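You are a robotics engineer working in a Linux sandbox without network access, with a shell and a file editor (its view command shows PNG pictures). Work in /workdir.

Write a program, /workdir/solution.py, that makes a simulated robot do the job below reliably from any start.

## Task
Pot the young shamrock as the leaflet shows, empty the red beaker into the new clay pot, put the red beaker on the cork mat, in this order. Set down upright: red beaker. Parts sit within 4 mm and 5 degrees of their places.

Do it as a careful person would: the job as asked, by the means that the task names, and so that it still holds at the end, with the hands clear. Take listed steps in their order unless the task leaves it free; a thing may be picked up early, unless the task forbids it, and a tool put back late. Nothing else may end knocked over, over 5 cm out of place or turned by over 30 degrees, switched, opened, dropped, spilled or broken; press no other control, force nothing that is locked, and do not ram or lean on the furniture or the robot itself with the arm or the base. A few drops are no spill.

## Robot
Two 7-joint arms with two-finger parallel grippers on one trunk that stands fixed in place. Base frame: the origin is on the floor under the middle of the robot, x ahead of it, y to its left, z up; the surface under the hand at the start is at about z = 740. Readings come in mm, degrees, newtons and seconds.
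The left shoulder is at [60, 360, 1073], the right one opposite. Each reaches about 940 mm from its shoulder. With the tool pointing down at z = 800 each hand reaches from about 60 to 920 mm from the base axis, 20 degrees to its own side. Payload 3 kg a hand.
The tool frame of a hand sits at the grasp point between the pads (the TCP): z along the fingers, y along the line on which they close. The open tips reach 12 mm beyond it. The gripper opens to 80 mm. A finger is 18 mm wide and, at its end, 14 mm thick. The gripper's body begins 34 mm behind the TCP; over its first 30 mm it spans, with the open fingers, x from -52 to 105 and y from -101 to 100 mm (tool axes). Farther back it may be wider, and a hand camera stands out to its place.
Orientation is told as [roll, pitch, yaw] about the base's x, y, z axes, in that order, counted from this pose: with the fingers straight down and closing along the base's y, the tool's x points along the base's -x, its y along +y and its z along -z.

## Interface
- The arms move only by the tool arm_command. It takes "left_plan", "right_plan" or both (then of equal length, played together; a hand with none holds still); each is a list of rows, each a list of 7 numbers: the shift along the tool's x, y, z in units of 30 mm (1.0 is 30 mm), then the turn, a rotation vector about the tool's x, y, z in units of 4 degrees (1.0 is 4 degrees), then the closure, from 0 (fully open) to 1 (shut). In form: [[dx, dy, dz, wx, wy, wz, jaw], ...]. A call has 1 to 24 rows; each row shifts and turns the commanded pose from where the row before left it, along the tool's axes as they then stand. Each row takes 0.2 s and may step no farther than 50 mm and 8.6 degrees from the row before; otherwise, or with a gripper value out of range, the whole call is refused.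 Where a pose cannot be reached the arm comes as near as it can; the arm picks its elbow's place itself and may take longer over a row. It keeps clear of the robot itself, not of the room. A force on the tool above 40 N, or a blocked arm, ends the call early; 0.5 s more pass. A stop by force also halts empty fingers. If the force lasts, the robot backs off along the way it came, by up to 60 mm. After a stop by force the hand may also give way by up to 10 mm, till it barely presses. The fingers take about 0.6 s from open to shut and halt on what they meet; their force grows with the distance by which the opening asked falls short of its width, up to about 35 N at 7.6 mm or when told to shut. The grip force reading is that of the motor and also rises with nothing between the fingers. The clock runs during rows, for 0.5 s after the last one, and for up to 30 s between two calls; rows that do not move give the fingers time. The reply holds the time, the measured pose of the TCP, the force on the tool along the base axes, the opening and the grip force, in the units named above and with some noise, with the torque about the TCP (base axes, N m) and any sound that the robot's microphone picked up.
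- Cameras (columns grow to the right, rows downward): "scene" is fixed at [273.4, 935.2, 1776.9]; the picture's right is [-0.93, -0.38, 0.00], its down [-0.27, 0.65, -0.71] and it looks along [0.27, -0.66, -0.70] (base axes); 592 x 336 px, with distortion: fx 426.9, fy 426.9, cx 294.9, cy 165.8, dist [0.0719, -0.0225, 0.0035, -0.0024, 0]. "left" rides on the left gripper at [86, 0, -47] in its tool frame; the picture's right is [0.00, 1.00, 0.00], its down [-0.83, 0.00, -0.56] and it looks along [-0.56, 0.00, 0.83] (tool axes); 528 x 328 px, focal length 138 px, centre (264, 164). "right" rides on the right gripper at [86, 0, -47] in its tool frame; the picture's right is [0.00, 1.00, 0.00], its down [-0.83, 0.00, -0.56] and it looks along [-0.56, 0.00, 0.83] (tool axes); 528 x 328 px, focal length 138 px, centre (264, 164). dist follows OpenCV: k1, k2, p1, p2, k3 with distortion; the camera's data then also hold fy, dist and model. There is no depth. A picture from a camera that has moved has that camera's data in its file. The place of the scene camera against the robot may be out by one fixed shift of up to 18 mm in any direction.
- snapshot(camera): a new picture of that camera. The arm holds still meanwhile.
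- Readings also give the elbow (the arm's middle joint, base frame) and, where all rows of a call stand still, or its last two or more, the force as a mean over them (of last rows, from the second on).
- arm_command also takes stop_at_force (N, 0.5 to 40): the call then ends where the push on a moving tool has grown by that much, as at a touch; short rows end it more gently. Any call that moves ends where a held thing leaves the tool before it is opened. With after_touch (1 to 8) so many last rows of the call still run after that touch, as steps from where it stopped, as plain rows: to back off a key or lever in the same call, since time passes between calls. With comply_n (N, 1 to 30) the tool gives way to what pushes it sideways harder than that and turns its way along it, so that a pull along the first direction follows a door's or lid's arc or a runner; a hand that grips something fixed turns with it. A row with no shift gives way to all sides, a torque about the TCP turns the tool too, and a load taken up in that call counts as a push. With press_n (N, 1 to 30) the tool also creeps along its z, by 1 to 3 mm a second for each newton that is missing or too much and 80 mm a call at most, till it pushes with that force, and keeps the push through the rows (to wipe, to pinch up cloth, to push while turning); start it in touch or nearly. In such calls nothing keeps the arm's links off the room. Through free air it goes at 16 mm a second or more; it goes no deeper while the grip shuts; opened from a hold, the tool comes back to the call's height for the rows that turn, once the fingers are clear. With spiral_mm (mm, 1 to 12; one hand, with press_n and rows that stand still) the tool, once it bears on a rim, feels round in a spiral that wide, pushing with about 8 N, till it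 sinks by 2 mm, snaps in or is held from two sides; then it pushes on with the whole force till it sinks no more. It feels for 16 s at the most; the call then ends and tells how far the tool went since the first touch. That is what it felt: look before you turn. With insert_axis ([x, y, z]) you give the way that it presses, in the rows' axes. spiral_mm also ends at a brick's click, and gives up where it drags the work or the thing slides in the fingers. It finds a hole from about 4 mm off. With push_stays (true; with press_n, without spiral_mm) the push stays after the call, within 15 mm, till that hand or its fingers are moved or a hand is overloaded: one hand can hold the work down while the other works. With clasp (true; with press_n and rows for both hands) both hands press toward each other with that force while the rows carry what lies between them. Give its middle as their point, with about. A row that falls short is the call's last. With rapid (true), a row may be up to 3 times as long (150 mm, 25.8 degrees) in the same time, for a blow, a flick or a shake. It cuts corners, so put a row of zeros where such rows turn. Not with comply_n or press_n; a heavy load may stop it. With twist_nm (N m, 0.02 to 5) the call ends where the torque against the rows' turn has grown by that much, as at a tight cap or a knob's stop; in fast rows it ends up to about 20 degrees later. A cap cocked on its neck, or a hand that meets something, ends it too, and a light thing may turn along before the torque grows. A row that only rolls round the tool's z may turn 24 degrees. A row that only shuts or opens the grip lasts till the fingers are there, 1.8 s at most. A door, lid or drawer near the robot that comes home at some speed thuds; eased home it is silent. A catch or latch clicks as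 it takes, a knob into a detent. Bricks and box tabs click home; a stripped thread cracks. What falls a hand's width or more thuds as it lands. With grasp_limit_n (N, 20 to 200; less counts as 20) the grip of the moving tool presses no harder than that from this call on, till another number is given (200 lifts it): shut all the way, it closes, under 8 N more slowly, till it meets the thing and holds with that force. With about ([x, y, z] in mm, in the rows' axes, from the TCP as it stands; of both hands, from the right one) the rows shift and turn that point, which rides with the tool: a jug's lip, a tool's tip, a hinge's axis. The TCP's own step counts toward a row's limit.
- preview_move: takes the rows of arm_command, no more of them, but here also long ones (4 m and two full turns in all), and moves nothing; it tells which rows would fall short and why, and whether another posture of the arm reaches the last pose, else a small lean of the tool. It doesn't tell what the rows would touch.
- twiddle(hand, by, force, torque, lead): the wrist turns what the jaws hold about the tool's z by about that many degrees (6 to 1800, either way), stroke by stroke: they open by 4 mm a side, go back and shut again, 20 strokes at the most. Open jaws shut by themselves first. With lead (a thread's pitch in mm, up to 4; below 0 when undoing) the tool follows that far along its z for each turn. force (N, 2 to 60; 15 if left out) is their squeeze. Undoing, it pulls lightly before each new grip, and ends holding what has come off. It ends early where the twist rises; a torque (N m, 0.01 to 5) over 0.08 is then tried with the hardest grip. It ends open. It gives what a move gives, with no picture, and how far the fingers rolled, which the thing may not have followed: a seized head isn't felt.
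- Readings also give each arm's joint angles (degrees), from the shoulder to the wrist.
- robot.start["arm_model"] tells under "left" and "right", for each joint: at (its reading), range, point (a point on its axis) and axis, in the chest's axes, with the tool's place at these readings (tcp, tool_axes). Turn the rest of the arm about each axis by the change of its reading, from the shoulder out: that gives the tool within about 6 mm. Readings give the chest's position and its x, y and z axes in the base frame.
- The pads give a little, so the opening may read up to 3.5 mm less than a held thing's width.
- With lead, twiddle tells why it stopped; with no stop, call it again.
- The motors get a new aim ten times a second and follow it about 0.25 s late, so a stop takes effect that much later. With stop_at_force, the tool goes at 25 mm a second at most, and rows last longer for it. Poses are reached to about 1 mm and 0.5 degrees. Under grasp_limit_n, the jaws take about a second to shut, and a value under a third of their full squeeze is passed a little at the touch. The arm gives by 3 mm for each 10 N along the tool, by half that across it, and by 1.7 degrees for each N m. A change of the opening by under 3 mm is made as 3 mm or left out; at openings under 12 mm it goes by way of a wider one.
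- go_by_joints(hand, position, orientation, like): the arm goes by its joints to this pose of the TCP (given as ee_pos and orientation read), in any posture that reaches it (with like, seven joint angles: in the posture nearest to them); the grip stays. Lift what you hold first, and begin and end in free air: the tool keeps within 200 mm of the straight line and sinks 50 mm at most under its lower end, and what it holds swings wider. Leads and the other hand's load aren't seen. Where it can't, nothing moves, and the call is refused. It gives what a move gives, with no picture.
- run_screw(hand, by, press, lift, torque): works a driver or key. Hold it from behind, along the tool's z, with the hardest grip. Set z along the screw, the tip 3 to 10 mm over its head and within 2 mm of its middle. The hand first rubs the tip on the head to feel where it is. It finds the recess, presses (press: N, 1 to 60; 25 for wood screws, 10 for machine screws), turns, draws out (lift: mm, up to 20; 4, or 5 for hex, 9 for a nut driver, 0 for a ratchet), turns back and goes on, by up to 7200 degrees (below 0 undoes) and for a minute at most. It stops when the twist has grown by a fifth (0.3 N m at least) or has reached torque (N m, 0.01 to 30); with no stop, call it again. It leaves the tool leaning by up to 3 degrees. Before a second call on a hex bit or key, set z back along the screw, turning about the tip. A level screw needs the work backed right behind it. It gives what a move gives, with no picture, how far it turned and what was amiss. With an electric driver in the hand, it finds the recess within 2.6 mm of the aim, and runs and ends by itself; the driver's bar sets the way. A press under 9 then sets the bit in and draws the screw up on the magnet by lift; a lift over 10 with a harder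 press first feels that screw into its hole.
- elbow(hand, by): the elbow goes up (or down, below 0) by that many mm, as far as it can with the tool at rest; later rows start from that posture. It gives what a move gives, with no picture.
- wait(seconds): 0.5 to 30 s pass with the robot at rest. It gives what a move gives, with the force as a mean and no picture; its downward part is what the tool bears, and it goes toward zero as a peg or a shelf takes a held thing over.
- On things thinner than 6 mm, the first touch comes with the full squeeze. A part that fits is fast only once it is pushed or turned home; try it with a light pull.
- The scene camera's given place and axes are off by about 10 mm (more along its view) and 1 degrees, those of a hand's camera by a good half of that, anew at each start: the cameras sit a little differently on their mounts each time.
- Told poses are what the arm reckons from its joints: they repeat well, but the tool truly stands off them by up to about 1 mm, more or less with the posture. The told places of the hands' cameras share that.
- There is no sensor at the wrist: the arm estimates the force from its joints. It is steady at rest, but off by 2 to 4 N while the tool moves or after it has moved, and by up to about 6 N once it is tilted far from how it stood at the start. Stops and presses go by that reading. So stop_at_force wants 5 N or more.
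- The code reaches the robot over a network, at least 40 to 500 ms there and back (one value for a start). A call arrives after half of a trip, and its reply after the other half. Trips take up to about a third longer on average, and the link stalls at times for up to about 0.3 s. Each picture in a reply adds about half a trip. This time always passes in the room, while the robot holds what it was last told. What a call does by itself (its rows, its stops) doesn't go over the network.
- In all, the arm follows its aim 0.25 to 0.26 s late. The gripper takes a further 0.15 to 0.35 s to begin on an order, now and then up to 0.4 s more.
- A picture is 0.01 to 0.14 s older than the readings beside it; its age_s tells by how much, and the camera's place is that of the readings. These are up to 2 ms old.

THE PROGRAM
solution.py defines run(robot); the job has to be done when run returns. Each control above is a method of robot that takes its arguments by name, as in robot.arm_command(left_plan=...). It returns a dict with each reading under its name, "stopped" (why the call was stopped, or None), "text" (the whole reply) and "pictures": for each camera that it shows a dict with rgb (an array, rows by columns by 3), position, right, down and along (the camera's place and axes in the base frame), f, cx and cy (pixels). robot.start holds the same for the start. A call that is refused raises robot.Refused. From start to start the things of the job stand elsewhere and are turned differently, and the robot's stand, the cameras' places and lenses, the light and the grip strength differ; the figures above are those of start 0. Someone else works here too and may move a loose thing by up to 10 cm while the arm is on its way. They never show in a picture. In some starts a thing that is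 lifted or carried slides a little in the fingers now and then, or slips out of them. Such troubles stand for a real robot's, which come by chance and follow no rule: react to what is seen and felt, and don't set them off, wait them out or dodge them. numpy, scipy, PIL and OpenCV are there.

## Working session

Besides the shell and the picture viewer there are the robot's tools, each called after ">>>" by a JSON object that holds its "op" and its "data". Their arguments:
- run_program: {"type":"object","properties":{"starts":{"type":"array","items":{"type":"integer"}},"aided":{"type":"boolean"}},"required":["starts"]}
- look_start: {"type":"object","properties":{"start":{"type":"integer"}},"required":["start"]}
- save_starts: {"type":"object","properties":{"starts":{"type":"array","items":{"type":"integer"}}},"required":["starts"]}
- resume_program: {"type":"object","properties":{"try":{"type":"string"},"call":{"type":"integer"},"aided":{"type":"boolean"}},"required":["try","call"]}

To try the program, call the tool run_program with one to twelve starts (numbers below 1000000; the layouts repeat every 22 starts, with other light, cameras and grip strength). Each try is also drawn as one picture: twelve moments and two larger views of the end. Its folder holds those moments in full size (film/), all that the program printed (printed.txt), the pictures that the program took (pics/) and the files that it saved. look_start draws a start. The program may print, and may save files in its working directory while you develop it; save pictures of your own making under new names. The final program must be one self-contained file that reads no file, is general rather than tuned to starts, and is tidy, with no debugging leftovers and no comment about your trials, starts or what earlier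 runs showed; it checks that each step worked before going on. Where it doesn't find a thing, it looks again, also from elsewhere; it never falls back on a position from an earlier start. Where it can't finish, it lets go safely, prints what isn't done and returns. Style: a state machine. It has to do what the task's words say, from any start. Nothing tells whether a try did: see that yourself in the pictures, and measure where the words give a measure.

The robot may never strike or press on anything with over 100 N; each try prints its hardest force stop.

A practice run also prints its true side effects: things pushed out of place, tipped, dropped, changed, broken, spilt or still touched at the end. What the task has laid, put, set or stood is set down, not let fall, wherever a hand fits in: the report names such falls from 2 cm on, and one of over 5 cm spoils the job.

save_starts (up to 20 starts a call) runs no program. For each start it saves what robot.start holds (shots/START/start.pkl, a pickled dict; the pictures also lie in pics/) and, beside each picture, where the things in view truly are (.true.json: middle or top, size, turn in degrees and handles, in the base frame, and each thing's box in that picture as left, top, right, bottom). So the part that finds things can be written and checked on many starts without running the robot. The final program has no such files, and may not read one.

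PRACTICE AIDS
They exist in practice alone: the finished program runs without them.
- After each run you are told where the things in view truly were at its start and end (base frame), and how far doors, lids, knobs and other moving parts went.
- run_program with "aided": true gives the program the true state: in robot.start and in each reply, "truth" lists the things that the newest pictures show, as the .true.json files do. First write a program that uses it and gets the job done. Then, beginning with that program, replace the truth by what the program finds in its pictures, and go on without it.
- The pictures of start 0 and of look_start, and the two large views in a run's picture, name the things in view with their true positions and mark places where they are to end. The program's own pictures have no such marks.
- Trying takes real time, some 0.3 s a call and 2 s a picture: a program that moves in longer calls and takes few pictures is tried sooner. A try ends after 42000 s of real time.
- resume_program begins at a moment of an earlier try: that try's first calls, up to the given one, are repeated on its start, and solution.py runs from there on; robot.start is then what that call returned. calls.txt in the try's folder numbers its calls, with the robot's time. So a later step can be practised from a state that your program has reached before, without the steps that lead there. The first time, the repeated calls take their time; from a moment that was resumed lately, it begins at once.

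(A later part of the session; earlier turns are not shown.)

```bash
cd /workdir; cat src/50_job.py
```

```text
# --------------------------------------------------------------------------------------------------------- job

STEPS = ("saucer", "pot", "drainage disc", "coir disc", "shamrock", "label", "soil", "beaker")

# What each part is aimed at while it is carried. The beaker hides its goals, so it goes by the last look at them.
BEARERS = {"saucer": "stand", "pot": "saucer", "drainage disc": "pot", "coir disc": "pot", "shamrock": "pot",
           "label": "stand"}

# Where the left camera surveys the table from, with the hand's azimuth and lean; the right one mirrors it.
SURVEY = (((570, 330, 1080), 0, -8), ((700, 400, 1050), -80, -15), ((600, 60, 1080), -15, -15),
          ((720, -10, 1040), 75, -10), ((550, 200, 1010), -25, 12))
PARKED = (430.0, 480.0, 1120.0)
LANDMARKS = ("saucer", "pot", "beaker", "stand", "mat")
TALL = ("saucer", "pot", "shamrock", "label", "beaker")

# The force that counts as a touch, and the darkness of soil.
TOUCH, SOIL = 7.0, 0.967


class Stuck(Exception):
    """The job cannot go on."""


class Job:
    """The state machine. Each state is a method that returns the next state."""

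    def __init__(self, robot):
        self.robot, self.readings = robot, dict(robot.start)
        self.arms = [Arm(robot, side, self.readings) for side in ("left", "right")]
        self.cameras = {arm: Camera() for arm in self.arms}
        self.world, self.ground, self.doubted = World(), None, set()
        self.todo, self.flaws = list(STEPS), []
        self.tries, self.alarms, self.stumbles, self.pours = Counter(), Counter(), 0, 0
        self.arm = self.name = self.transfer = self.asides = self.held = self.delivery = None

    def run(self):
        state = self.survey
        try:
            while state:
                state = state()
        except (Stuck, self.robot.Refused) as reason:
            print("Stopped:", reason)
            self.give_up()
        for arm in self.arms:
            self.park(arm)
        for line in self.flaws + [step + ": not done" for step in self.todo]:
            print(line)

    # States

    def survey(self):
        """Look over the table with both hands, calibrate their cameras and find every thing."""
        views = self.sweep()
        for camera in self.cameras.values():
            camera.white = learn_white([view for view in views if view.camera is camera])
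        for name in LANDMARKS:
            self.world[name] = search(name, views, self.world, margin=12)[0]
        fit(views, self.world, dict.fromkeys(LANDMARKS, RESTING), (8, 6, 4, 3, 2, 1.5), tuple(self.cameras.values()))
        missing = [name for name in [*SEARCHES, "drainage disc"] if not self.find(name, views)]
        for name in missing:
            self.world.pop(name, None)
        for name in missing:
            if name != "leaflet" and not self.seek(name):
                raise Stuck("cannot find the " + name)
        turns = [self.world["stand"] @ upright(yaw=yaw) for yaw in (0, 180)]
        self.world["stand"] = max(turns, key=lambda pose: darkness(views, self.world, apply(pose, SLOT[None])))
        self.ground = cv2.convexHull(np.vstack([apply(pose, SHAPES[name].skin)[:, :2]
                                                for name, pose in self.world.items()]).astype(np.float32))
        if not self.examine("shamrock"):
            self.doubted.add("shamrock")
        return self.locate

    def locate(self):
        """Find again whatever is not where it was thought to be; what bears other things comes first."""
        for name in sorted(self.doubted, key=list(SHAPES).index):
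            if not self.seek(name):
                raise Stuck("cannot find the " + name)
        self.doubted.clear()
        return self.judge

    def judge(self):
        """A step is done when its thing has been seen in its place; one that is nearly there is tried again."""
        step = self.todo[0]
        if step != "soil":
            miss = np.linalg.norm(place_of(self.world[step] - self.seat()))
            final = miss < 20 and (step in DISCS or self.tries[step] > 5)
            if miss < (15 if step == "beaker" else 4 if final or step == "saucer" else 2.5):
                self.todo.pop(0)
            elif final:
                self.flaws.append("%s: %.0f mm off its place" % (self.todo.pop(0), miss))
        return self.choose if self.todo else None

    def choose(self):
        """Plan the next transfer: the next step itself, or one that makes room for it."""
        step = self.todo[0]
        self.tries[step] += 1
        if self.tries[step] > 10:
            raise Stuck("too many tries at the " + step)
        goals = self.goals()
        if step == "saucer" and not workable(self.arms, self.world, self.world["stand"]):
            self.transfer = plan_stand(self.arms, self.world, self.ground)
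        else:
            loose = [name for name in reversed(self.todo) if name not in ("soil", "label")]
            self.transfer = plan_step(self.arms, step.replace("soil", "beaker"), goals, self.world, self.ground, loose)
        if not self.transfer:
            raise Stuck("no way to handle the " + step)
        self.arm, self.name = self.transfer.arm, self.transfer.name
        self.asides = None if self.transfer.goals is goals else self.transfer.goals
        self.world[self.name] = self.transfer.start
        return self.approach

    def approach(self):
        """Bring the open jaws round the thing by stages, looking at each whether it is still there."""
        arm, name, grip = self.arm, self.name, self.transfer.grip
        before, opening = backed(grip, STANDOFF), HANDLING[name].gap
        rise = max(0.0, SHAPES[name].height + 12 - apply(before, gripper_points(opening))[:, 2].min())
        stages = densified([shifted(before, UP * rise), before, grip][int(rise < 5):], step=30)
        if not self.travel(arm, self.world[name] @ stages[0], self.transfer.joints, opening):
            return self.recover
        for stage in [*stages[1:], grip]:
            view = self.look(arm)
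            self.watch(view)
            if (self.doubted or not self.confirm(name, view, faint=stage is grip)
                    or not arm.follow([self.world[name] @ stage], step=10, stop_at_force=TOUCH)):
                return self.recover
        return self.grasp

    def grasp(self):
        """Close the jaws and lift; their opening and the camera tell whether the thing is held."""
        arm, handling = self.arm, HANDLING[self.name]
        arm.set_jaws(0, grasp_limit_n=handling.squeeze)
        if not handling.widths[0] < arm.opening < handling.widths[1]:
            return self.recover
        self.held, self.stumbles = inverse(arm.pose) @ self.world[self.name], 0
        if arm.follow([shifted(arm.pose, UP * 24)], step=8) and self.weigh_up(self.look(arm)):
            return self.carry
        return self.recover

    def carry(self):
        """Take the thing to just above its goal, and correct that by sight until both agree."""
        arm, name = self.arm, self.name
        for looks in range(6):
            start = arm.pose @ self.held
            self.delivery = plan_delivery(arm, name, start, self.goals() if self.asides is None else self.asides,
                                          self.world)
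            if not self.delivery:
                return self.divert
            if not arm.follow(self.delivery.path @ inverse(self.held), step=25, turn=5):
                return self.recover
            distance, angle = apart(start, shifted(self.delivery.path[-1], UP * (start - self.delivery.path[-1])[2, 3]))
            if looks == 5 or looks and distance < 2.5 and angle < 2:
                return self.pour if len(self.delivery.goal) > 1 else self.set_down
            view = self.look(arm)
            if not self.weigh_up(view):
                return self.recover
            if self.asides is None and name in BEARERS and not self.confirm(BEARERS[name], view):
                if not self.seek("stand"):
                    self.doubted.add("stand")
                    return self.divert
                if name == "saucer" and not workable(self.arms, self.world, self.world["stand"]):
                    return self.divert

    def divert(self):
        """The goal cannot be reached with this grip: head for a free spot."""
        if self.asides is not None and len(self.asides) > 24:
            raise Stuck("nowhere to put the " + self.name)
        self.asides = self.free_places()
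        return self.carry

    def pour(self):
        """Tip the beaker slowly, shaking it, with its lip between the leaves and the rim, and right it again."""
        arm, tools = self.arm, self.delivery.goal @ inverse(self.held)
        if (arm.follow(tools[:LEAD_IN], step=15, turn=4) and arm.follow([tools[LEAD_IN]], step=5, turn=1.5)
                and arm.follow(tools[LEAD_IN + 1:], linger=5, shake=4.5)):
            self.robot.wait(seconds=1.0)
            self.todo.pop(0)
            self.pours += 1
        reached = np.argmin([apart(arm.pose, tool)[1] for tool in tools])
        if arm.follow(tools[reached::-1], step=15, turn=5) and self.weigh_up(self.look(arm)):
            return self.carry
        return self.recover

    def set_down(self):
        """Lower the thing until it rests, let go and draw back."""
        arm, name, handling = self.arm, self.name, HANDLING[self.name]
        goal = self.delivery.goal[0]
        tool = goal @ inverse(self.held)
        overshoot = 0.0 if handling.drop and self.asides is None or name == "shamrock" else 1.5
        arm.follow([shifted(tool, UP * -overshoot)], step=5, stop_at_force=TOUCH)
        if name == "label" and (arm.pose - tool)[2, 3] > 3:
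            arm.command([[0.0] * 6 + [arm.closure]], press_n=8, spiral_mm=4,
                        insert_axis=(-arm.pose[2, :3]).tolist())
        if not self.holding():
            return self.recover
        if (arm.pose - tool)[2, 3] > 4 and self.tries[self.todo[0]] < 8:
            self.tries[self.todo[0]] += 1
            arm.follow([shifted(arm.pose, UP * 20)], step=10)
            return self.carry
        level = self.seat()[2, 3] if self.asides is None else TABLE
        self.world[name] = upright(*place_of(goal)[:2], level, yaw_of(goal))
        self.release()
        return self.check

    def check(self):
        """Measure where the thing has come to rest. The floor of the beaker shows red if the soil is out."""
        bearers = [] if self.asides is not None else ["mat" if self.name == "beaker" else "stand"]
        views = self.examine(self.name, *bearers)
        if not views:
            self.doubted.add(self.name)
        elif self.todo == ["beaker"] and darkness(views, self.world, apply(self.world["beaker"], ring(12, 6))) > SOIL:
            if self.pours < 2:
                self.todo.insert(0, "soil")
            else:
                self.flaws.append("soil: some seems to be left in the beaker")
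        return self.locate

    def recover(self):
        """A move was cut short. With the thing still in hand, find another way; else draw back and look again."""
        if self.holding():
            self.stumbles += 1
            if self.stumbles < 5:
                return self.carry if self.stumbles < 3 else self.divert
        self.let_go()
        self.doubted.add(self.name)
        return self.locate

    # What the states share: goals

    def seat(self):
        """The place of the thing of the present step; the stack is kept to the middle of what bears it."""
        step = self.todo[0]
        if step not in SEATS:
            return shifted(self.world["mat"], UP * SHAPES["mat"].height)
        seat = self.world["stand"] @ SEATS[step]
        below = [] if step == "label" else self.placed()[step != "pot":]
        centres = [place_of(seat)] + [place_of(self.world[part]) for part in below]
        return shifted(seat, ((np.min(centres, axis=0) + np.max(centres, axis=0)) / 2 - place_of(seat)) * (1, 1, 0))

    def placed(self):
        return [part for part in SEATS if part not in self.todo]

    def goals(self):
        return pourings(self.world) if self.todo[0] == "soil" else seatings(self.todo[0], self.seat())

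    def free_places(self):
        """The goals of putting the held thing aside."""
        world = self.world.moved(self.name, self.arm.pose @ self.held)
        return np.concatenate([spins(frame(spot))[:, None]
                               for spot in spread_spots([self.arm], self.name, world, self.ground, False)])

    # Looking

    def look(self, arm):
        picture = self.robot.snapshot(camera=arm.side)["pictures"][arm.side]
        load = World({self.name: arm.pose @ self.held} if self.held is not None and arm is self.arm else {})
        return View(picture, self.cameras[arm], arm.pose, arm.opening, load)

    def sweep(self):
        """Pictures of the whole table."""
        views = []
        for arm in self.arms:
            for eye, azimuth, lean in SURVEY:
                axes = leaning(azimuth * arm.outward, lean)
                tool = frame(np.multiply(eye, (1, arm.outward, 1)) - axes @ LENS, axes)
                self.travel(arm, tool, arm.chain.solve(tool[None])[0][0])
                views.append(self.look(arm))
        return views

    def look_from(self, eye, target):
        """A picture from a given place, as a list that is empty if no hand gets there."""
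        for arm in sorted(self.arms, key=lambda arm: (arm is not self.arm, -arm.outward * target[1])):
            choice = plan_view(arm, eye, target, self.world)
            if choice and self.travel(arm, *choice):
                return [self.look(arm)]
        return []

    def find(self, name, views, region=TABLE_REGION, base=TABLE):
        """Search the views for a thing that stands at some height. True if it is found."""
        if name == "drainage disc":
            result = fit_holes(views, region, base)
            found = result.support > 0.65
        else:
            pose, score = search(name, views, self.world, LEAFLET_REGION if name == "leaflet" else region, base)
            pose = shifted(pose, UP * 7 * (name == "label" and base == TABLE))
            result = fit(views, self.world.moved(name, pose), {name: RESTING})[name]
            found = score > 0.3 and (result.support > SURE or name in ("shamrock", "leaflet"))
        if found:
            self.note(name, result.pose)
        return found

    def note(self, name, pose):
        """Enter a thing's new pose, and take along what belongs to it."""
        if name == "stand" and name in self.world:
            pose = pose @ upright(yaw=180 * (abs(wrapped(yaw_of(pose) - yaw_of(self.world[name]))) > 90))
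        if name in ROUND and name in self.world:
            pose = upright(*place_of(pose), yaw_of(self.world[name]))
        stack = ["stand"] + self.placed()
        if name in stack and name in self.world:
            change = pose @ inverse(self.world[name])
            self.world.update({part: change @ self.world[part] for part in stack})
        if name == "label" and (name not in self.world or apart(self.world[name], self.world["block"])[0] < 10):
            self.world["block"] = shifted(pose, UP * -7)
        self.world[name] = pose

    def confirm(self, name, view, faint=False):
        """False if a view shows that a thing is not where it is thought to be; else its pose is refined."""
        result = measure(name, view, self.world.without(*view.load))
        if result.count < FEW or name == "shamrock" and result.pose[2, 3] > TABLE + 20:
            return True
        near = np.linalg.norm(place_of(result.pose - self.world[name])) < 7
        if near and result.support > (0.7 if name == "stand" else SURE):
            # Seen at a slant, holes tell too little of their distance to go by.
            self.note(name, self.world[name] if name == "drainage disc" else result.pose)
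            return True
        return near and faint and result.support > GONE or not self.alarm(name)

    def alarm(self, name):
        """Whether to heed a view that misses a thing: one found again and again in one step is just hard to see."""
        self.alarms[self.todo[0], name] += 1
        return self.alarms[self.todo[0], name] <= 2

    def watch(self, view):
        """Doubt the tall things on the table that a view shows to be gone."""
        for name in set(TALL) - set(self.placed()) - {self.name}:
            if np.linalg.norm(place_of(self.world[name]) - view.eye) < 400:
                result = fit_leaves(view, self.world) if name == "shamrock" else measure(name, view, self.world)
                if result.count >= FEW and result.support < GONE and self.alarm(name):
                    self.doubted.add(name)

    def examine(self, name, *bearers):
        """Measure a thing, and those that bear it, from close above; the list of views is empty if it is not there."""
        foot = place_of(self.world[name])
        eye = foot + UP * (FOLIAGE_EYE if name == "shamrock" else SHAPES[name].height + 190)
        for view in self.look_from(eye - 130 * self.world[name][:3, 1] * (name == "label"), foot):
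            self.watch(view)
            self.doubted.update(bearer for bearer in bearers if not self.confirm(bearer, view))
            result = (fit_foliage(view, self.world[name]) if name == "shamrock"
                      else measure(name, view, self.world, RESTING))
            if result.support > SURE:
                self.note(name, result.pose)
                return [view]
        return []

    def seek(self, name):
        """Look for a thing round its last place, then all over the table. True if it is found."""
        def found(views, region, base=TABLE):
            return views and self.find(name, views, region, base) and (name != "shamrock" or self.examine(name))

        if name in self.world:
            views = []
            for side in (1, -1):
                views += self.look_round(place_of(self.world[name]), side)
                result = measure(name, views[-1], self.world) if views and name != "shamrock" else None
                if result and result.count >= FEW and result.support > 0.75:
                    # A glance past a load is too coarse for small corrections.
                    if self.held is None or np.linalg.norm(place_of(result.pose - self.world[name])) > 5:
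                        self.note(name, result.pose)
                    return True
            last = self.world[name]
            if (last[2, 3] > TABLE + 3 and found(views, surroundings(last, 140), last[2, 3])
                    or found(views, surroundings(last, 240))):
                return True
        return self.held is None and found(self.sweep(), TABLE_REGION)

    def look_round(self, target, side):
        """A picture of a place from one side, as a list that is empty if no hand gets there."""
        if self.held is None:
            return self.look_from(target + (-130, 70 * side, 320), target)
        arm = self.arm
        delivery = plan_peek(arm, self.name, arm.pose @ self.held, target, side, self.world)
        return [self.look(arm)] if delivery and arm.follow(delivery.path @ inverse(self.held)) else []

    def weigh_up(self, view):
        """Measure how the thing sits in the hand. False if it is not there."""
        name, handling = self.name, HANDLING[self.name]
        if not self.holding():
            return False
        # The shamrock hangs loosely, and stands up on its foot again when it is let go.
        pivot = view.load[name] if name == "shamrock" else view.tool
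        result = measure(name, view, view.load, handling.play, pivot)
        if result.support > SURE:
            standing = upright(*place_of(result.pose), yaw_of(view.load[name]))
            self.held = inverse(view.tool) @ (standing if name == "shamrock" else result.pose)
        return True

    # Moving

    def travel(self, arm, tool, joints, opening=80):
        """Take an empty hand to a pose, straight if that is free and else from above. True if it got there."""
        for other in self.arms:
            if other is not arm:
                self.park(other)
        self.arm, arm.closure = arm, 1 - opening / 80
        way = densified([arm.pose, tool])
        posture = passable(arm, arm.joints, way, self.world)
        if (posture is None or posture_change(posture, joints) > 0.8
                or self.world.clearance(way, gripper_points(80), 40.0).min() < 25):
            high = aloft(tool)
            arm.follow([aloft(arm.pose)])
            posture = passable(arm, joints, [tool, high], World())
            if posture is None or not arm.swing(high, posture):
                return False
            return arm.follow([shifted(tool, UP * min(90, (high - tool)[2, 3]))]) and arm.follow(
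                [tool], step=8, stop_at_force=TOUCH)
        return arm.follow([tool], step=45, turn=8)

    def park(self, arm):
        tool = frame(np.multiply(PARKED, (1, arm.outward, 1)), POINTING_DOWN)
        if apart(arm.pose, tool)[0] > 20:
            arm.follow([aloft(arm.pose)])
            arm.swing(tool, arm.chain.solve(tool[None])[0][0])

    def release(self):
        """Open the jaws and draw back."""
        for opening in HANDLING[self.name].release if self.arm.closure == 1 else ():
            self.arm.set_jaws(opening)
        self.held = None
        self.arm.follow([backed(self.arm.pose, STANDOFF)], step=10)

    def let_go(self):
        """Lower whatever is still held until it rests, open the jaws and draw back."""
        if self.held is not None:
            load = self.arm.pose @ self.held
            self.world[self.name] = self.world.settled(self.name, load)
            if self.holding():
                self.arm.follow([shifted(self.arm.pose, UP * (self.world[self.name] - load)[2, 3])], step=5,
                                stop_at_force=TOUCH)
        self.release()

    def holding(self):
        return (self.held is not None and not self.arm.slipped
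                and self.arm.opening > HANDLING[self.name].widths[0] - 2)

    def give_up(self):
        """Put whatever is still held down on a free spot."""
        if self.holding():
            load = self.arm.pose @ self.held
            delivery = plan_delivery(self.arm, self.name, load, self.free_places(), self.world)
            if delivery:
                self.arm.follow(delivery.path @ inverse(self.held))
            self.let_go()


def run(robot):
    Job(robot).run()
```

```bash
cd /workdir; cat src/30_eyes.py
```

```text
# ------------------------------------------------------------------------------------------------------ vision

# Spans of hue, saturation and brightness, all from logarithms of the colour against that of the table top.
ANY = (-999.0, 999.0)
COLOURS = {
    "stand": ((20, 42), (0.17, 0.45), (-2.2, -0.35)),
    "wood": ((10, 55), (0.07, 0.6), ANY),
    "saucer": ((174, 200), (0.17, 9.0), ANY),
    "glaze": ((150, 215), (0.06, 9.0), ANY),
    "pot": ((21, 37), (0.38, 9.0), ANY),
    "lit clay": ((15, 42), (0.22, 9.0), (-0.45, 9.0)),
    "drainage disc": ((28, 80), (0.027, 0.13), (-1.3, 9.0)),
    "pale": (ANY, (-1.0, 0.25), (-1.3, 9.0)),
    "coir disc": ((39, 52), (0.42, 0.85), ANY),
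    "shamrock": (ANY, (-1.0, 0.25), (-9.0, -0.7)),
    "black": (ANY, ANY, (-9.0, -2.2)),
    "leaves": ((108, 150), (0.2, 9.0), ANY),
    "label": ((71, 92), (0.45, 9.0), ANY),
    "block": ((38, 57), (0.18, 0.46), (-2.0, -0.38)),
    "beaker": ((0, 19), (0.36, 9.0), ANY),
    "mat": ((50, 63), (0.29, 0.5), (-0.8, 0.3)),
    "leaflet": (ANY, (-1.0, 0.3), (-0.3, 9.0)),
}

# What tells the inside of an outline from the outside, where that is not just the thing's colour against white.
TONES = {"stand": {"wood": 1}, "saucer": {"glaze": 1}, "pot": {"pot": 1, "lit clay": 1, "leaflet": -0.5},
         "drainage disc": {"drainage disc": 0.5, "pale": 0.5},
         "shamrock": {"shamrock": 1, "black": 1, "leaves": 1, "leaflet": -0.5}}

# How each thing is searched for: the colour and height of slices through it, and the turns to try.
SEARCHES = {
    "saucer": ([("saucer", 25)], [0]),
    "pot": ([("pot", 10), ("pot", 45), ("pot", 84)], [0]),
    "beaker": ([("beaker", 10), ("beaker", 70), ("beaker", 135)], [0]),
    "stand": ([("stand", 20)], range(0, 180, 5)),
    "mat": ([("mat", 5)], range(0, 90, 5)),
    "shamrock": ([("shamrock", 8), ("leaves", 80), ("leaves", 100)], [0]),
    "label": ([("label", 22), ("label", 40)], range(-180, 0, 8)),
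    "leaflet": ([("leaflet", 130), ("leaflet", 180), ("leaflet", 230)], range(-114, -65, 3)),
    "coir disc": ([("coir disc", 12)], [0]),
}
TABLE_REGION = ((500.0, 1130.0), (-660.0, 660.0))
LEAFLET_REGION = ((840.0, 1200.0), (-660.0, 660.0))

# How far a fit may shift and turn a pose along and about its own axes.
RESTING = (20.0, 20.0, 0.0, 0.0, 0.0, 10.0)
NUDGED = (3.0, 3.0, 0.0, 0.0, 0.0, 1.0)
MOUNTED = (4.0, 4.0, 8.0, 0.6, 0.6, 0.6)

# How many pixels from an outline its edges are looked for, round by round.
NEAR = (6, 4, 2, 1.5)
FAR = (14, 9, *NEAR)
WIDE = (32, 22, *FAR)

# The radius of the shamrock's leaves as seen from straight above, all the way round from its x axis.
FOLIAGE = (43.1, 43.4, 46.0, 49.2, 44.6, 36.5, 39.9, 44.7, 44.6, 46.8, 49.2, 47.0, 42.3, 37.9, 41.2, 41.6, 42.9, 44.0,
           46.4, 43.3, 39.9, 41.7, 42.3, 43.6, 46.8, 47.5, 44.5, 37.7, 38.1, 42.9, 42.4, 43.5, 45.0, 48.4, 40.5, 40.4)
LOWEST_LEAF, FOLIAGE_HEIGHT, FOLIAGE_EYE = 38.0, 80.0, 240.0
HOLES = np.vstack([ring(0, 0, 1), ring(16, 0, 6)])

# A measured pose, the share of what was looked at that bears it out, and how many points of it were in sight.
Fit = namedtuple("Fit", "pose support count")
SURE, GONE, FEW = 0.55, 0.3, 40
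NEAREST = 30.0


class Camera:
    """What has been learnt about a hand camera: its true seat on the mount, and the colour it gives the table."""

    def __init__(self):
        self.mount, self.white = np.eye(4), None


class View:
    """One picture of a hand camera."""

    def __init__(self, picture, camera, tool, opening, load=None):
        self.rgb, self.camera, self.tool, self.opening = picture["rgb"].astype(np.float32), camera, tool, opening
        self.load = load or World()
        self.told = frame(apply(tool, LENS[None])[0], np.column_stack([picture[k] for k in ("right", "down", "along")]))
        self.focal, self.centre = picture["f"], np.array([picture["cx"], picture["cy"]]) - 0.5
        self.maps = {}

    @property
    def eye(self):
        return place_of(self.told @ self.camera.mount)

    def project(self, points, mount=None):
        """The pixels of points; those behind the camera land far outside of the picture."""
        pose = self.told @ (self.camera.mount if mount is None else mount)
        local = (points - place_of(pose)) @ pose[:3, :3]
        return np.clip(local[..., :2] / np.maximum(local[..., 2:], 1e-3) * self.focal + self.centre, -2e4, 2e4)

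    def likeness(self, colour, softness=1.0):
        """How much each pixel looks like a colour, from 0 to 1."""
        if (colour, softness) not in self.maps:
            rgb = cv2.GaussianBlur(self.rgb, (0, 0), 0.6) / self.camera.white
            red, green, blue = np.moveaxis(np.log(rgb + 0.02), -1, 0)
            hue = (np.degrees(np.arctan2(green - blue, red - green)) + 90) % 360 - 90
            features = hue, np.hypot(green - blue, red - green), np.log(rgb.mean(axis=-1) + 0.02)
            result = np.ones_like(hue)
            for feature, (low, high), soft in zip(features, COLOURS[colour], (5.0, 0.008 + 0.12 * features[1], 0.2)):
                result *= np.clip(0.5 + np.minimum(feature - low, high - feature) / (soft * softness), 0.0, 1.0)
            self.maps[colour, softness] = result.astype(np.float32)
        return self.maps[colour, softness]

    def unhidden(self, margin, subject=None):
        """1 where the own gripper, grown by a margin, and its load, unless that is the subject, hide nothing."""
        mask = np.ones(self.rgb.shape[:2], np.float32)
        solids = [apply(self.tool, corners(np.array(box) + (-margin, margin)))
                  for box in fingers(self.opening) + [((-20, 20), (-100, 100), (-40, -34))]]
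        solids += [apply(pose, SHAPES[name].skin) for name, pose in self.load.without(subject).items()]
        for solid in solids:
            cv2.fillConvexPoly(mask, cv2.convexHull(np.rint(self.project(solid)).astype(np.int32)), 0.0)
        return mask

    @staticmethod
    def sample(image, pixels):
        return map_coordinates(image, [pixels[..., 1], pixels[..., 0]], order=1)

    def in_sight(self, points, world):
        """Whether no thing stands between each point and the camera."""
        lengths = np.minimum(np.arange(3.0, 300.0, 3.0), np.linalg.norm(self.eye - points, axis=1)[:, None])
        rays = points[:, None] + unit(self.eye - points)[:, None] * lengths[..., None]
        return world.distance(rays, 2.0, table=False).min(axis=1, initial=2.0) > 0.5

    def shown(self, points, world):
        """The pixels of those points that nothing hides."""
        pixels = self.project(points)
        return pixels[(self.sample(self.unhidden(2), pixels) > 0.99) & self.in_sight(points, world)]

    def outline(self, name, pose, world):
        """Points of a thing on its outline, as far as nothing hides them, with their pixels and outward normals."""
        unhidden = cv2.erode(self.unhidden(1.5, name), np.ones((3, 3)), borderValue=0)
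        parts, polygons = [(np.zeros((0, 3)), np.zeros((0, 2)))], []
        for hull in SHAPES[name].hulls:
            hull = hull[apply(inverse(self.told) @ pose, hull)[:, 2] > NEAREST / 3]
            if len(hull) < 4:
                continue
            pixels = self.project(apply(pose, hull)).astype(np.float32)
            loop = cv2.convexHull(pixels, returnPoints=False)[:, 0]
            loop = np.append(loop, loop[0])
            shares = np.linspace(0, 1, 32, endpoint=False)[:, None, None]
            points = (hull[loop[:-1]] * (1 - shares) + hull[loop[1:]] * shares).swapaxes(0, 1).reshape(-1, 3)
            steps = np.repeat(np.diff(pixels[loop], axis=0), len(shares), axis=0)
            track = self.project(apply(pose, points)).clip(0, unhidden.shape[::-1])
            walked = np.concatenate([[0.0], np.cumsum(np.linalg.norm(np.diff(track, axis=0), axis=1) + 1e-6)])
            marks = np.arange(0.5, walked[-1], max(1.5, walked[-1] / 250))
            points = np.column_stack([np.interp(marks, walked, axis) for axis in points.T])
            parts.append((points, unit(steps[np.searchsorted(walked, marks) - 1][:, ::-1] * (1, -1))))
            polygons.append(pixels[loop])
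        points, normals = (np.vstack(column) for column in zip(*parts))
        placed = apply(pose, points)
        pixels = self.project(placed)
        free = np.minimum(*(self.sample(unhidden, pixels + side * normals) for side in (3, -3))) > 0.99
        free &= apply(inverse(self.told), placed)[:, 2] > NEAREST
        free &= (points[:, 2] < LOWEST_LEAF) | (name != "shamrock")
        for polygon in polygons if len(polygons) > 1 else []:
            free &= np.array([cv2.pointPolygonTest(polygon, tuple(p), False) < 0 for p in pixels + normals], bool)
        free[free] = self.in_sight(placed[free], world.without(name))
        return points[free], pixels[free], normals[free]

    def edges(self, colour, pixels, normals, reach):
        """How far along each normal the colour ends, and where such an edge was found."""
        steps = np.arange(-reach - 3, reach + 3.01, 0.25)
        line = pixels[:, None] + steps[:, None] * normals[:, None]
        rgb = np.stack([self.sample(self.rgb[..., c], line) for c in range(3)], axis=-1)
        rgb = 3 * rgb - 2 * self.camera.white * np.mean(rgb / self.camera.white, axis=-1, keepdims=True)
        tones = TONES.get(colour, {colour: 1, "leaflet": -0.5})
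        inner = np.minimum(1.0, sum(share * self.likeness(tone, 6) for tone, share in tones.items()))
        like = np.cumsum(self.sample(inner, line), axis=1)
        contrast = np.linalg.norm(rgb[:, 15:-9] - rgb[:, 9:-15], axis=-1)
        ending = (like[:, 9:-15] - like[:, :-24] - like[:, 24:] + like[:, 15:-9]) / 9
        peak = np.zeros(contrast.shape, bool)
        peak[:, 1:-1] = (contrast[:, 1:-1] >= contrast[:, :-2]) & (contrast[:, 1:-1] >= contrast[:, 2:])
        score = peak * (contrast > 4) * (ending > 0.05) * ending * contrast
        score *= 1 - 0.4 * (steps[12:-12] / reach) ** 2
        best = score.argmax(axis=1).clip(1, score.shape[1] - 2)
        before, top, after = (np.take_along_axis(contrast, best[:, None] + k, axis=1)[:, 0] for k in (-1, 0, 1))
        fraction = np.clip(0.5 * (before - after) / np.minimum(before - 2 * top + after, -1e-6), -1, 1)
        return steps[best + 12] + 0.25 * fraction, score.max(axis=1, initial=0.0) > 0


def grid_of(region, cell):
    return np.stack(np.meshgrid(*(np.arange(low, high, cell) for low, high in region), indexing="ij"), axis=-1)


def raised(grid, z):
    return np.concatenate([grid, np.full(grid.shape[:-1] + (1,), float(z))], axis=-1)


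def learn_white(views):
    """The table top is the commonest pale colour at the table's height."""
    points = raised(grid_of(((540, 900), (-500, 500)), 8), TABLE).reshape(-1, 3)
    samples = []
    for view in views:
        pixels = view.project(points)
        pixels = pixels[view.sample(view.unhidden(12), pixels) > 0.99]
        samples.append(np.column_stack([view.sample(view.rgb[..., c], pixels) for c in range(3)]))
    samples = np.vstack(samples)
    white = np.median(samples, axis=0)
    for _ in range(3):
        white = np.median(samples[np.ptp(np.log((samples + 2) / white), axis=1) < 0.08], axis=0)
    return white


def search(name, views, world, region=TABLE_REGION, base=TABLE, margin=2.0):
    """The free place where slices through a thing best match its colours in the views, and how well they do."""
    slices, yaws = SEARCHES[name]
    shape, cell = SHAPES[name], 8.0 if name == "leaflet" else 3.0
    grid = grid_of(region, cell)
    half = int(shape.radius / cell) + 8
    local = grid_of([(-half * cell, (half + 0.5) * cell)] * 2, cell)
    scores = np.zeros((len(yaws),) + grid.shape[:2], np.float32)
    for colour, height in slices:
        points = raised(grid, base + height)
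        total, weight = np.zeros(grid.shape[:2], np.float32), np.zeros(grid.shape[:2], np.float32)
        for view in views:
            pixels = view.project(points).astype(np.float32)
            trust = cv2.remap(view.unhidden(margin), pixels, None, cv2.INTER_LINEAR)
            trust *= (300 / np.linalg.norm(points - view.eye, axis=-1)) ** 2
            total += trust * cv2.remap(view.likeness(colour), pixels, None, cv2.INTER_LINEAR)
            weight += trust
        plan = total / (weight + 0.05)
        for score, yaw in zip(scores, yaws):
            section = raised(local, height) @ turning(UP * yaw)
            solid = shape.distance(section) < cell * 0.6
            inside = cv2.fillConvexPoly(np.zeros(solid.shape, np.uint8), cv2.convexHull(
                cv2.findNonZero(solid.astype(np.uint8))), 1)
            gap = cv2.distanceTransform(1 - inside, cv2.DIST_L2, 3)
            around = (gap > 1.5) & (gap < 5)
            if name == "leaflet":
                # Only the ends of a board tell it from what lies before and behind it.
                around &= np.abs(section[..., 0]) > 215
                inside[np.abs(section[..., 0]) < 165] = 0
            kernel = inside / inside.sum() - 0.7 * around / around.sum()
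            score += cv2.filter2D(plan, -1, kernel.astype(np.float32), borderType=cv2.BORDER_CONSTANT) / len(slices)
    scores[:, world.without(name, "mat", "block").distance(raised(grid, base + 10), 30.0, table=False) < 8] = 0
    turn, row, column = np.unravel_index(scores.argmax(), scores.shape)
    return upright(*grid[row, column], base, yaws[turn]), float(scores.max())


def fit(views, world, freedom, reaches=NEAR, cameras=(), about=None):
    """Fit the outlines of some things, and the mounts of some cameras, to the edges in the views.

    The freedom of each thing is told along and about its own axes, or those of the frame given as about.
    """
    starts = {**{name: world[name] for name in freedom}, **{camera: camera.mount for camera in cameras}}
    spreads = {**freedom, **dict.fromkeys(cameras, MOUNTED)}
    unknowns = [(key, axis) for key in starts for axis in np.flatnonzero(spreads[key])]
    values = np.zeros(len(unknowns))

    def pose_at(key, values):
        change = np.zeros(6)
        for (owner, axis), value in zip(unknowns, values):
            if owner == key:
                change[axis] = value * spreads[key][axis]
        pivot = starts[key] if about is None else about
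        return pivot @ frame(change[:3], turning(change[3:])) @ inverse(pivot) @ starts[key]

    def misses(group, values):
        view, name, points, targets, normals = group
        mount = pose_at(view.camera, values) if view.camera in cameras else None
        return np.sum((view.project(apply(pose_at(name, values), points), mount) - targets) * normals, axis=1)

    for reach in reaches:
        groups, counts = [], dict.fromkeys(freedom, 0)
        for view, name in product(views, freedom):
            points, pixels, normals = view.outline(name, pose_at(name, values), world)
            # From very near, a millimetre is more than a pixel and counts as the unit of error.
            zoom = np.maximum(1.0, view.focal / np.linalg.norm(apply(pose_at(name, values), points) - view.eye, axis=1))
            offsets, found = view.edges(name, pixels, normals, reach * (np.median(zoom) if len(zoom) else 1.0))
            counts[name] += len(points)
            targets = pixels + offsets[:, None] * normals
            groups.append((view, name, points[found], targets[found], (normals / zoom[:, None])[found]))
        errors = np.concatenate([misses(group, values) for group in groups])
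        slopes = np.column_stack([np.concatenate([
            (misses(group, values + 0.01 * nudge) - misses(group, values)) / 0.01
            if key in (group[1], group[0].camera) else np.zeros(len(group[2])) for group in groups])
            for (key, _), nudge in zip(unknowns, np.eye(len(unknowns)))])
        step = np.zeros(len(unknowns))
        for scale in reach * np.array([1.0, 0.5, 0.3, 0.2, 0.2]):
            weighted = slopes.T / (1 + ((errors + slopes @ step) / scale) ** 2)
            step = -np.linalg.solve(weighted @ slopes + 10 * np.eye(len(step)), weighted @ errors + 10 * values)
        values += step
        for camera in cameras:
            camera.mount = pose_at(camera, values)
    close = dict.fromkeys(freedom, 0)
    for group in groups:
        close[group[1]] += int(np.sum(np.abs(misses(group, values)) < 0.9))
    return {name: Fit(pose_at(name, values), close[name] / max(counts[name], 1), counts[name]) for name in freedom}


def darkness(views, world, points):
    """How dark some points look in red, against the table, in the views that show them; 0 if none does."""
    levels = np.concatenate([view.sample(view.rgb[..., 0], view.shown(points, world)) / view.camera.white[0]
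                             for view in views])
    return 1 - np.median(levels) if len(levels) else 0.0


def fit_holes(views, region, base):
    """The drainage disc's pose from its seven holes: its colour is too like that of the table."""
    grid, patch = grid_of(region, 1.0), raised(grid_of([(-19, 20)] * 2, 1.0), 0)
    fits = []
    for view in views:
        pixels = view.project(raised(grid, base + SHAPES["drainage disc"].height)).astype(np.float32)
        plan = np.log(cv2.remap(view.rgb[..., 1], pixels, None, cv2.INTER_LINEAR) + 5)
        spread = np.sqrt(np.abs(cv2.blur(plan ** 2, (39, 39)) - cv2.blur(plan, (39, 39)) ** 2) + 1e-4)
        for yaw in range(0, 60, 6):
            holes = np.exp(-np.sum((patch[..., None, :] - apply(upright(yaw=yaw), HOLES)) ** 2, axis=-1) / 7).sum(-1)
            match = cv2.filter2D(plan, -1, (holes.mean() - holes) / (holes.std() * holes.size)) / spread
            place = np.average(grid.reshape(-1, 2), axis=0, weights=np.exp(40 * (match - match.max())).ravel())
            fits.append(Fit(upright(*place, base), float(match.max()), match.size))
    return max(fits, key=lambda each: each.support)


def fit_foliage(view, pose):
    """The shamrock's pose from the outline of its leaves in a view from above."""
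    known = np.fft.rfft(FOLIAGE)[:len(FOLIAGE) // 2] * 2 / len(FOLIAGE)
    circles = np.array([ring(radius, FOLIAGE_HEIGHT, 180) for radius in np.arange(28.25, 58.0, 0.5)])
    # This measure of green is blind to both the grey of the table and the red of the pot.
    green = view.rgb / view.camera.white @ (-0.31, 1.0, -0.69) * cv2.dilate(view.likeness("leaves"), np.ones((5, 5)))
    place = place_of(pose)
    usual = max(np.median(view.sample(green, view.project(circles[:16] + place))), 0.03)
    cover = green / np.maximum(cv2.dilate(green, np.ones((5, 5))), 0.4 * usual)
    for _ in range(6):
        covered = np.clip((view.sample(cover, view.project(circles + place)) - 0.3) / 0.4, 0.0, 1.0)
        outline = 28 + 0.5 * np.maximum.accumulate(covered[::-1]).sum(axis=0)
        seen = np.fft.rfft(outline)[:len(known)] * 2 / len(outline)
        matches = np.fft.irfft(np.concatenate([[0, 0], (seen * known.conj())[2:]]), 360) * 180
        yaw = matches.argmax()
        offset = seen[1] - known[1] * np.exp(-1j * np.radians(yaw))
        place = place + (offset.real, -offset.imag, 0.0)
    likeness = matches.max() / (np.linalg.norm(seen[2:]) * np.linalg.norm(known[2:]) + 1e-6)
    return Fit(upright(*place, yaw), likeness ** 2 * (abs(seen[0] - known[0]) < 10), len(outline))


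def surroundings(pose, span):
    return [(centre - span, centre + span) for centre in place_of(pose)[:2]]


def fit_leaves(view, world):
    """How much green there is where the shamrock's leaves are thought to be."""
    pose = world["shamrock"]
    heart = view.shown(apply(pose, np.vstack([ring(30, 90, 30), ring(20, 105, 30)])), world.without("shamrock"))
    green = cv2.dilate(view.likeness("leaves"), np.ones((5, 5)))
    return Fit(pose, view.sample(green, heart).sum() / max(len(heart), 1), len(heart))


def measure(name, view, world, freedom=NUDGED, about=None):
    """The pose of a thing near the place where it is thought to be."""
    if name == "drainage disc" and name not in view.load:
        return fit_holes([view], surroundings(world[name], 30), world[name][2, 3])
    # The camera's own height is a little uncertain, so a thing may seem to float; its size tells how far it is.
    floating, best = np.maximum(freedom, (0, 0, 3, 0, 0, 0)), None
    for reaches in [NEAR] if freedom is NUDGED else [NEAR, FAR, WIDE]:
        if not best or best.support < 0.8:
            result = fit([view], world, {name: floating}, reaches, about=about)[name]
            best = result if not best or result.support > best.support + 0.03 else best
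    return best._replace(pose=shifted(best.pose, UP * (world[name] - best.pose)[2, 3] * (not freedom[2])))
```

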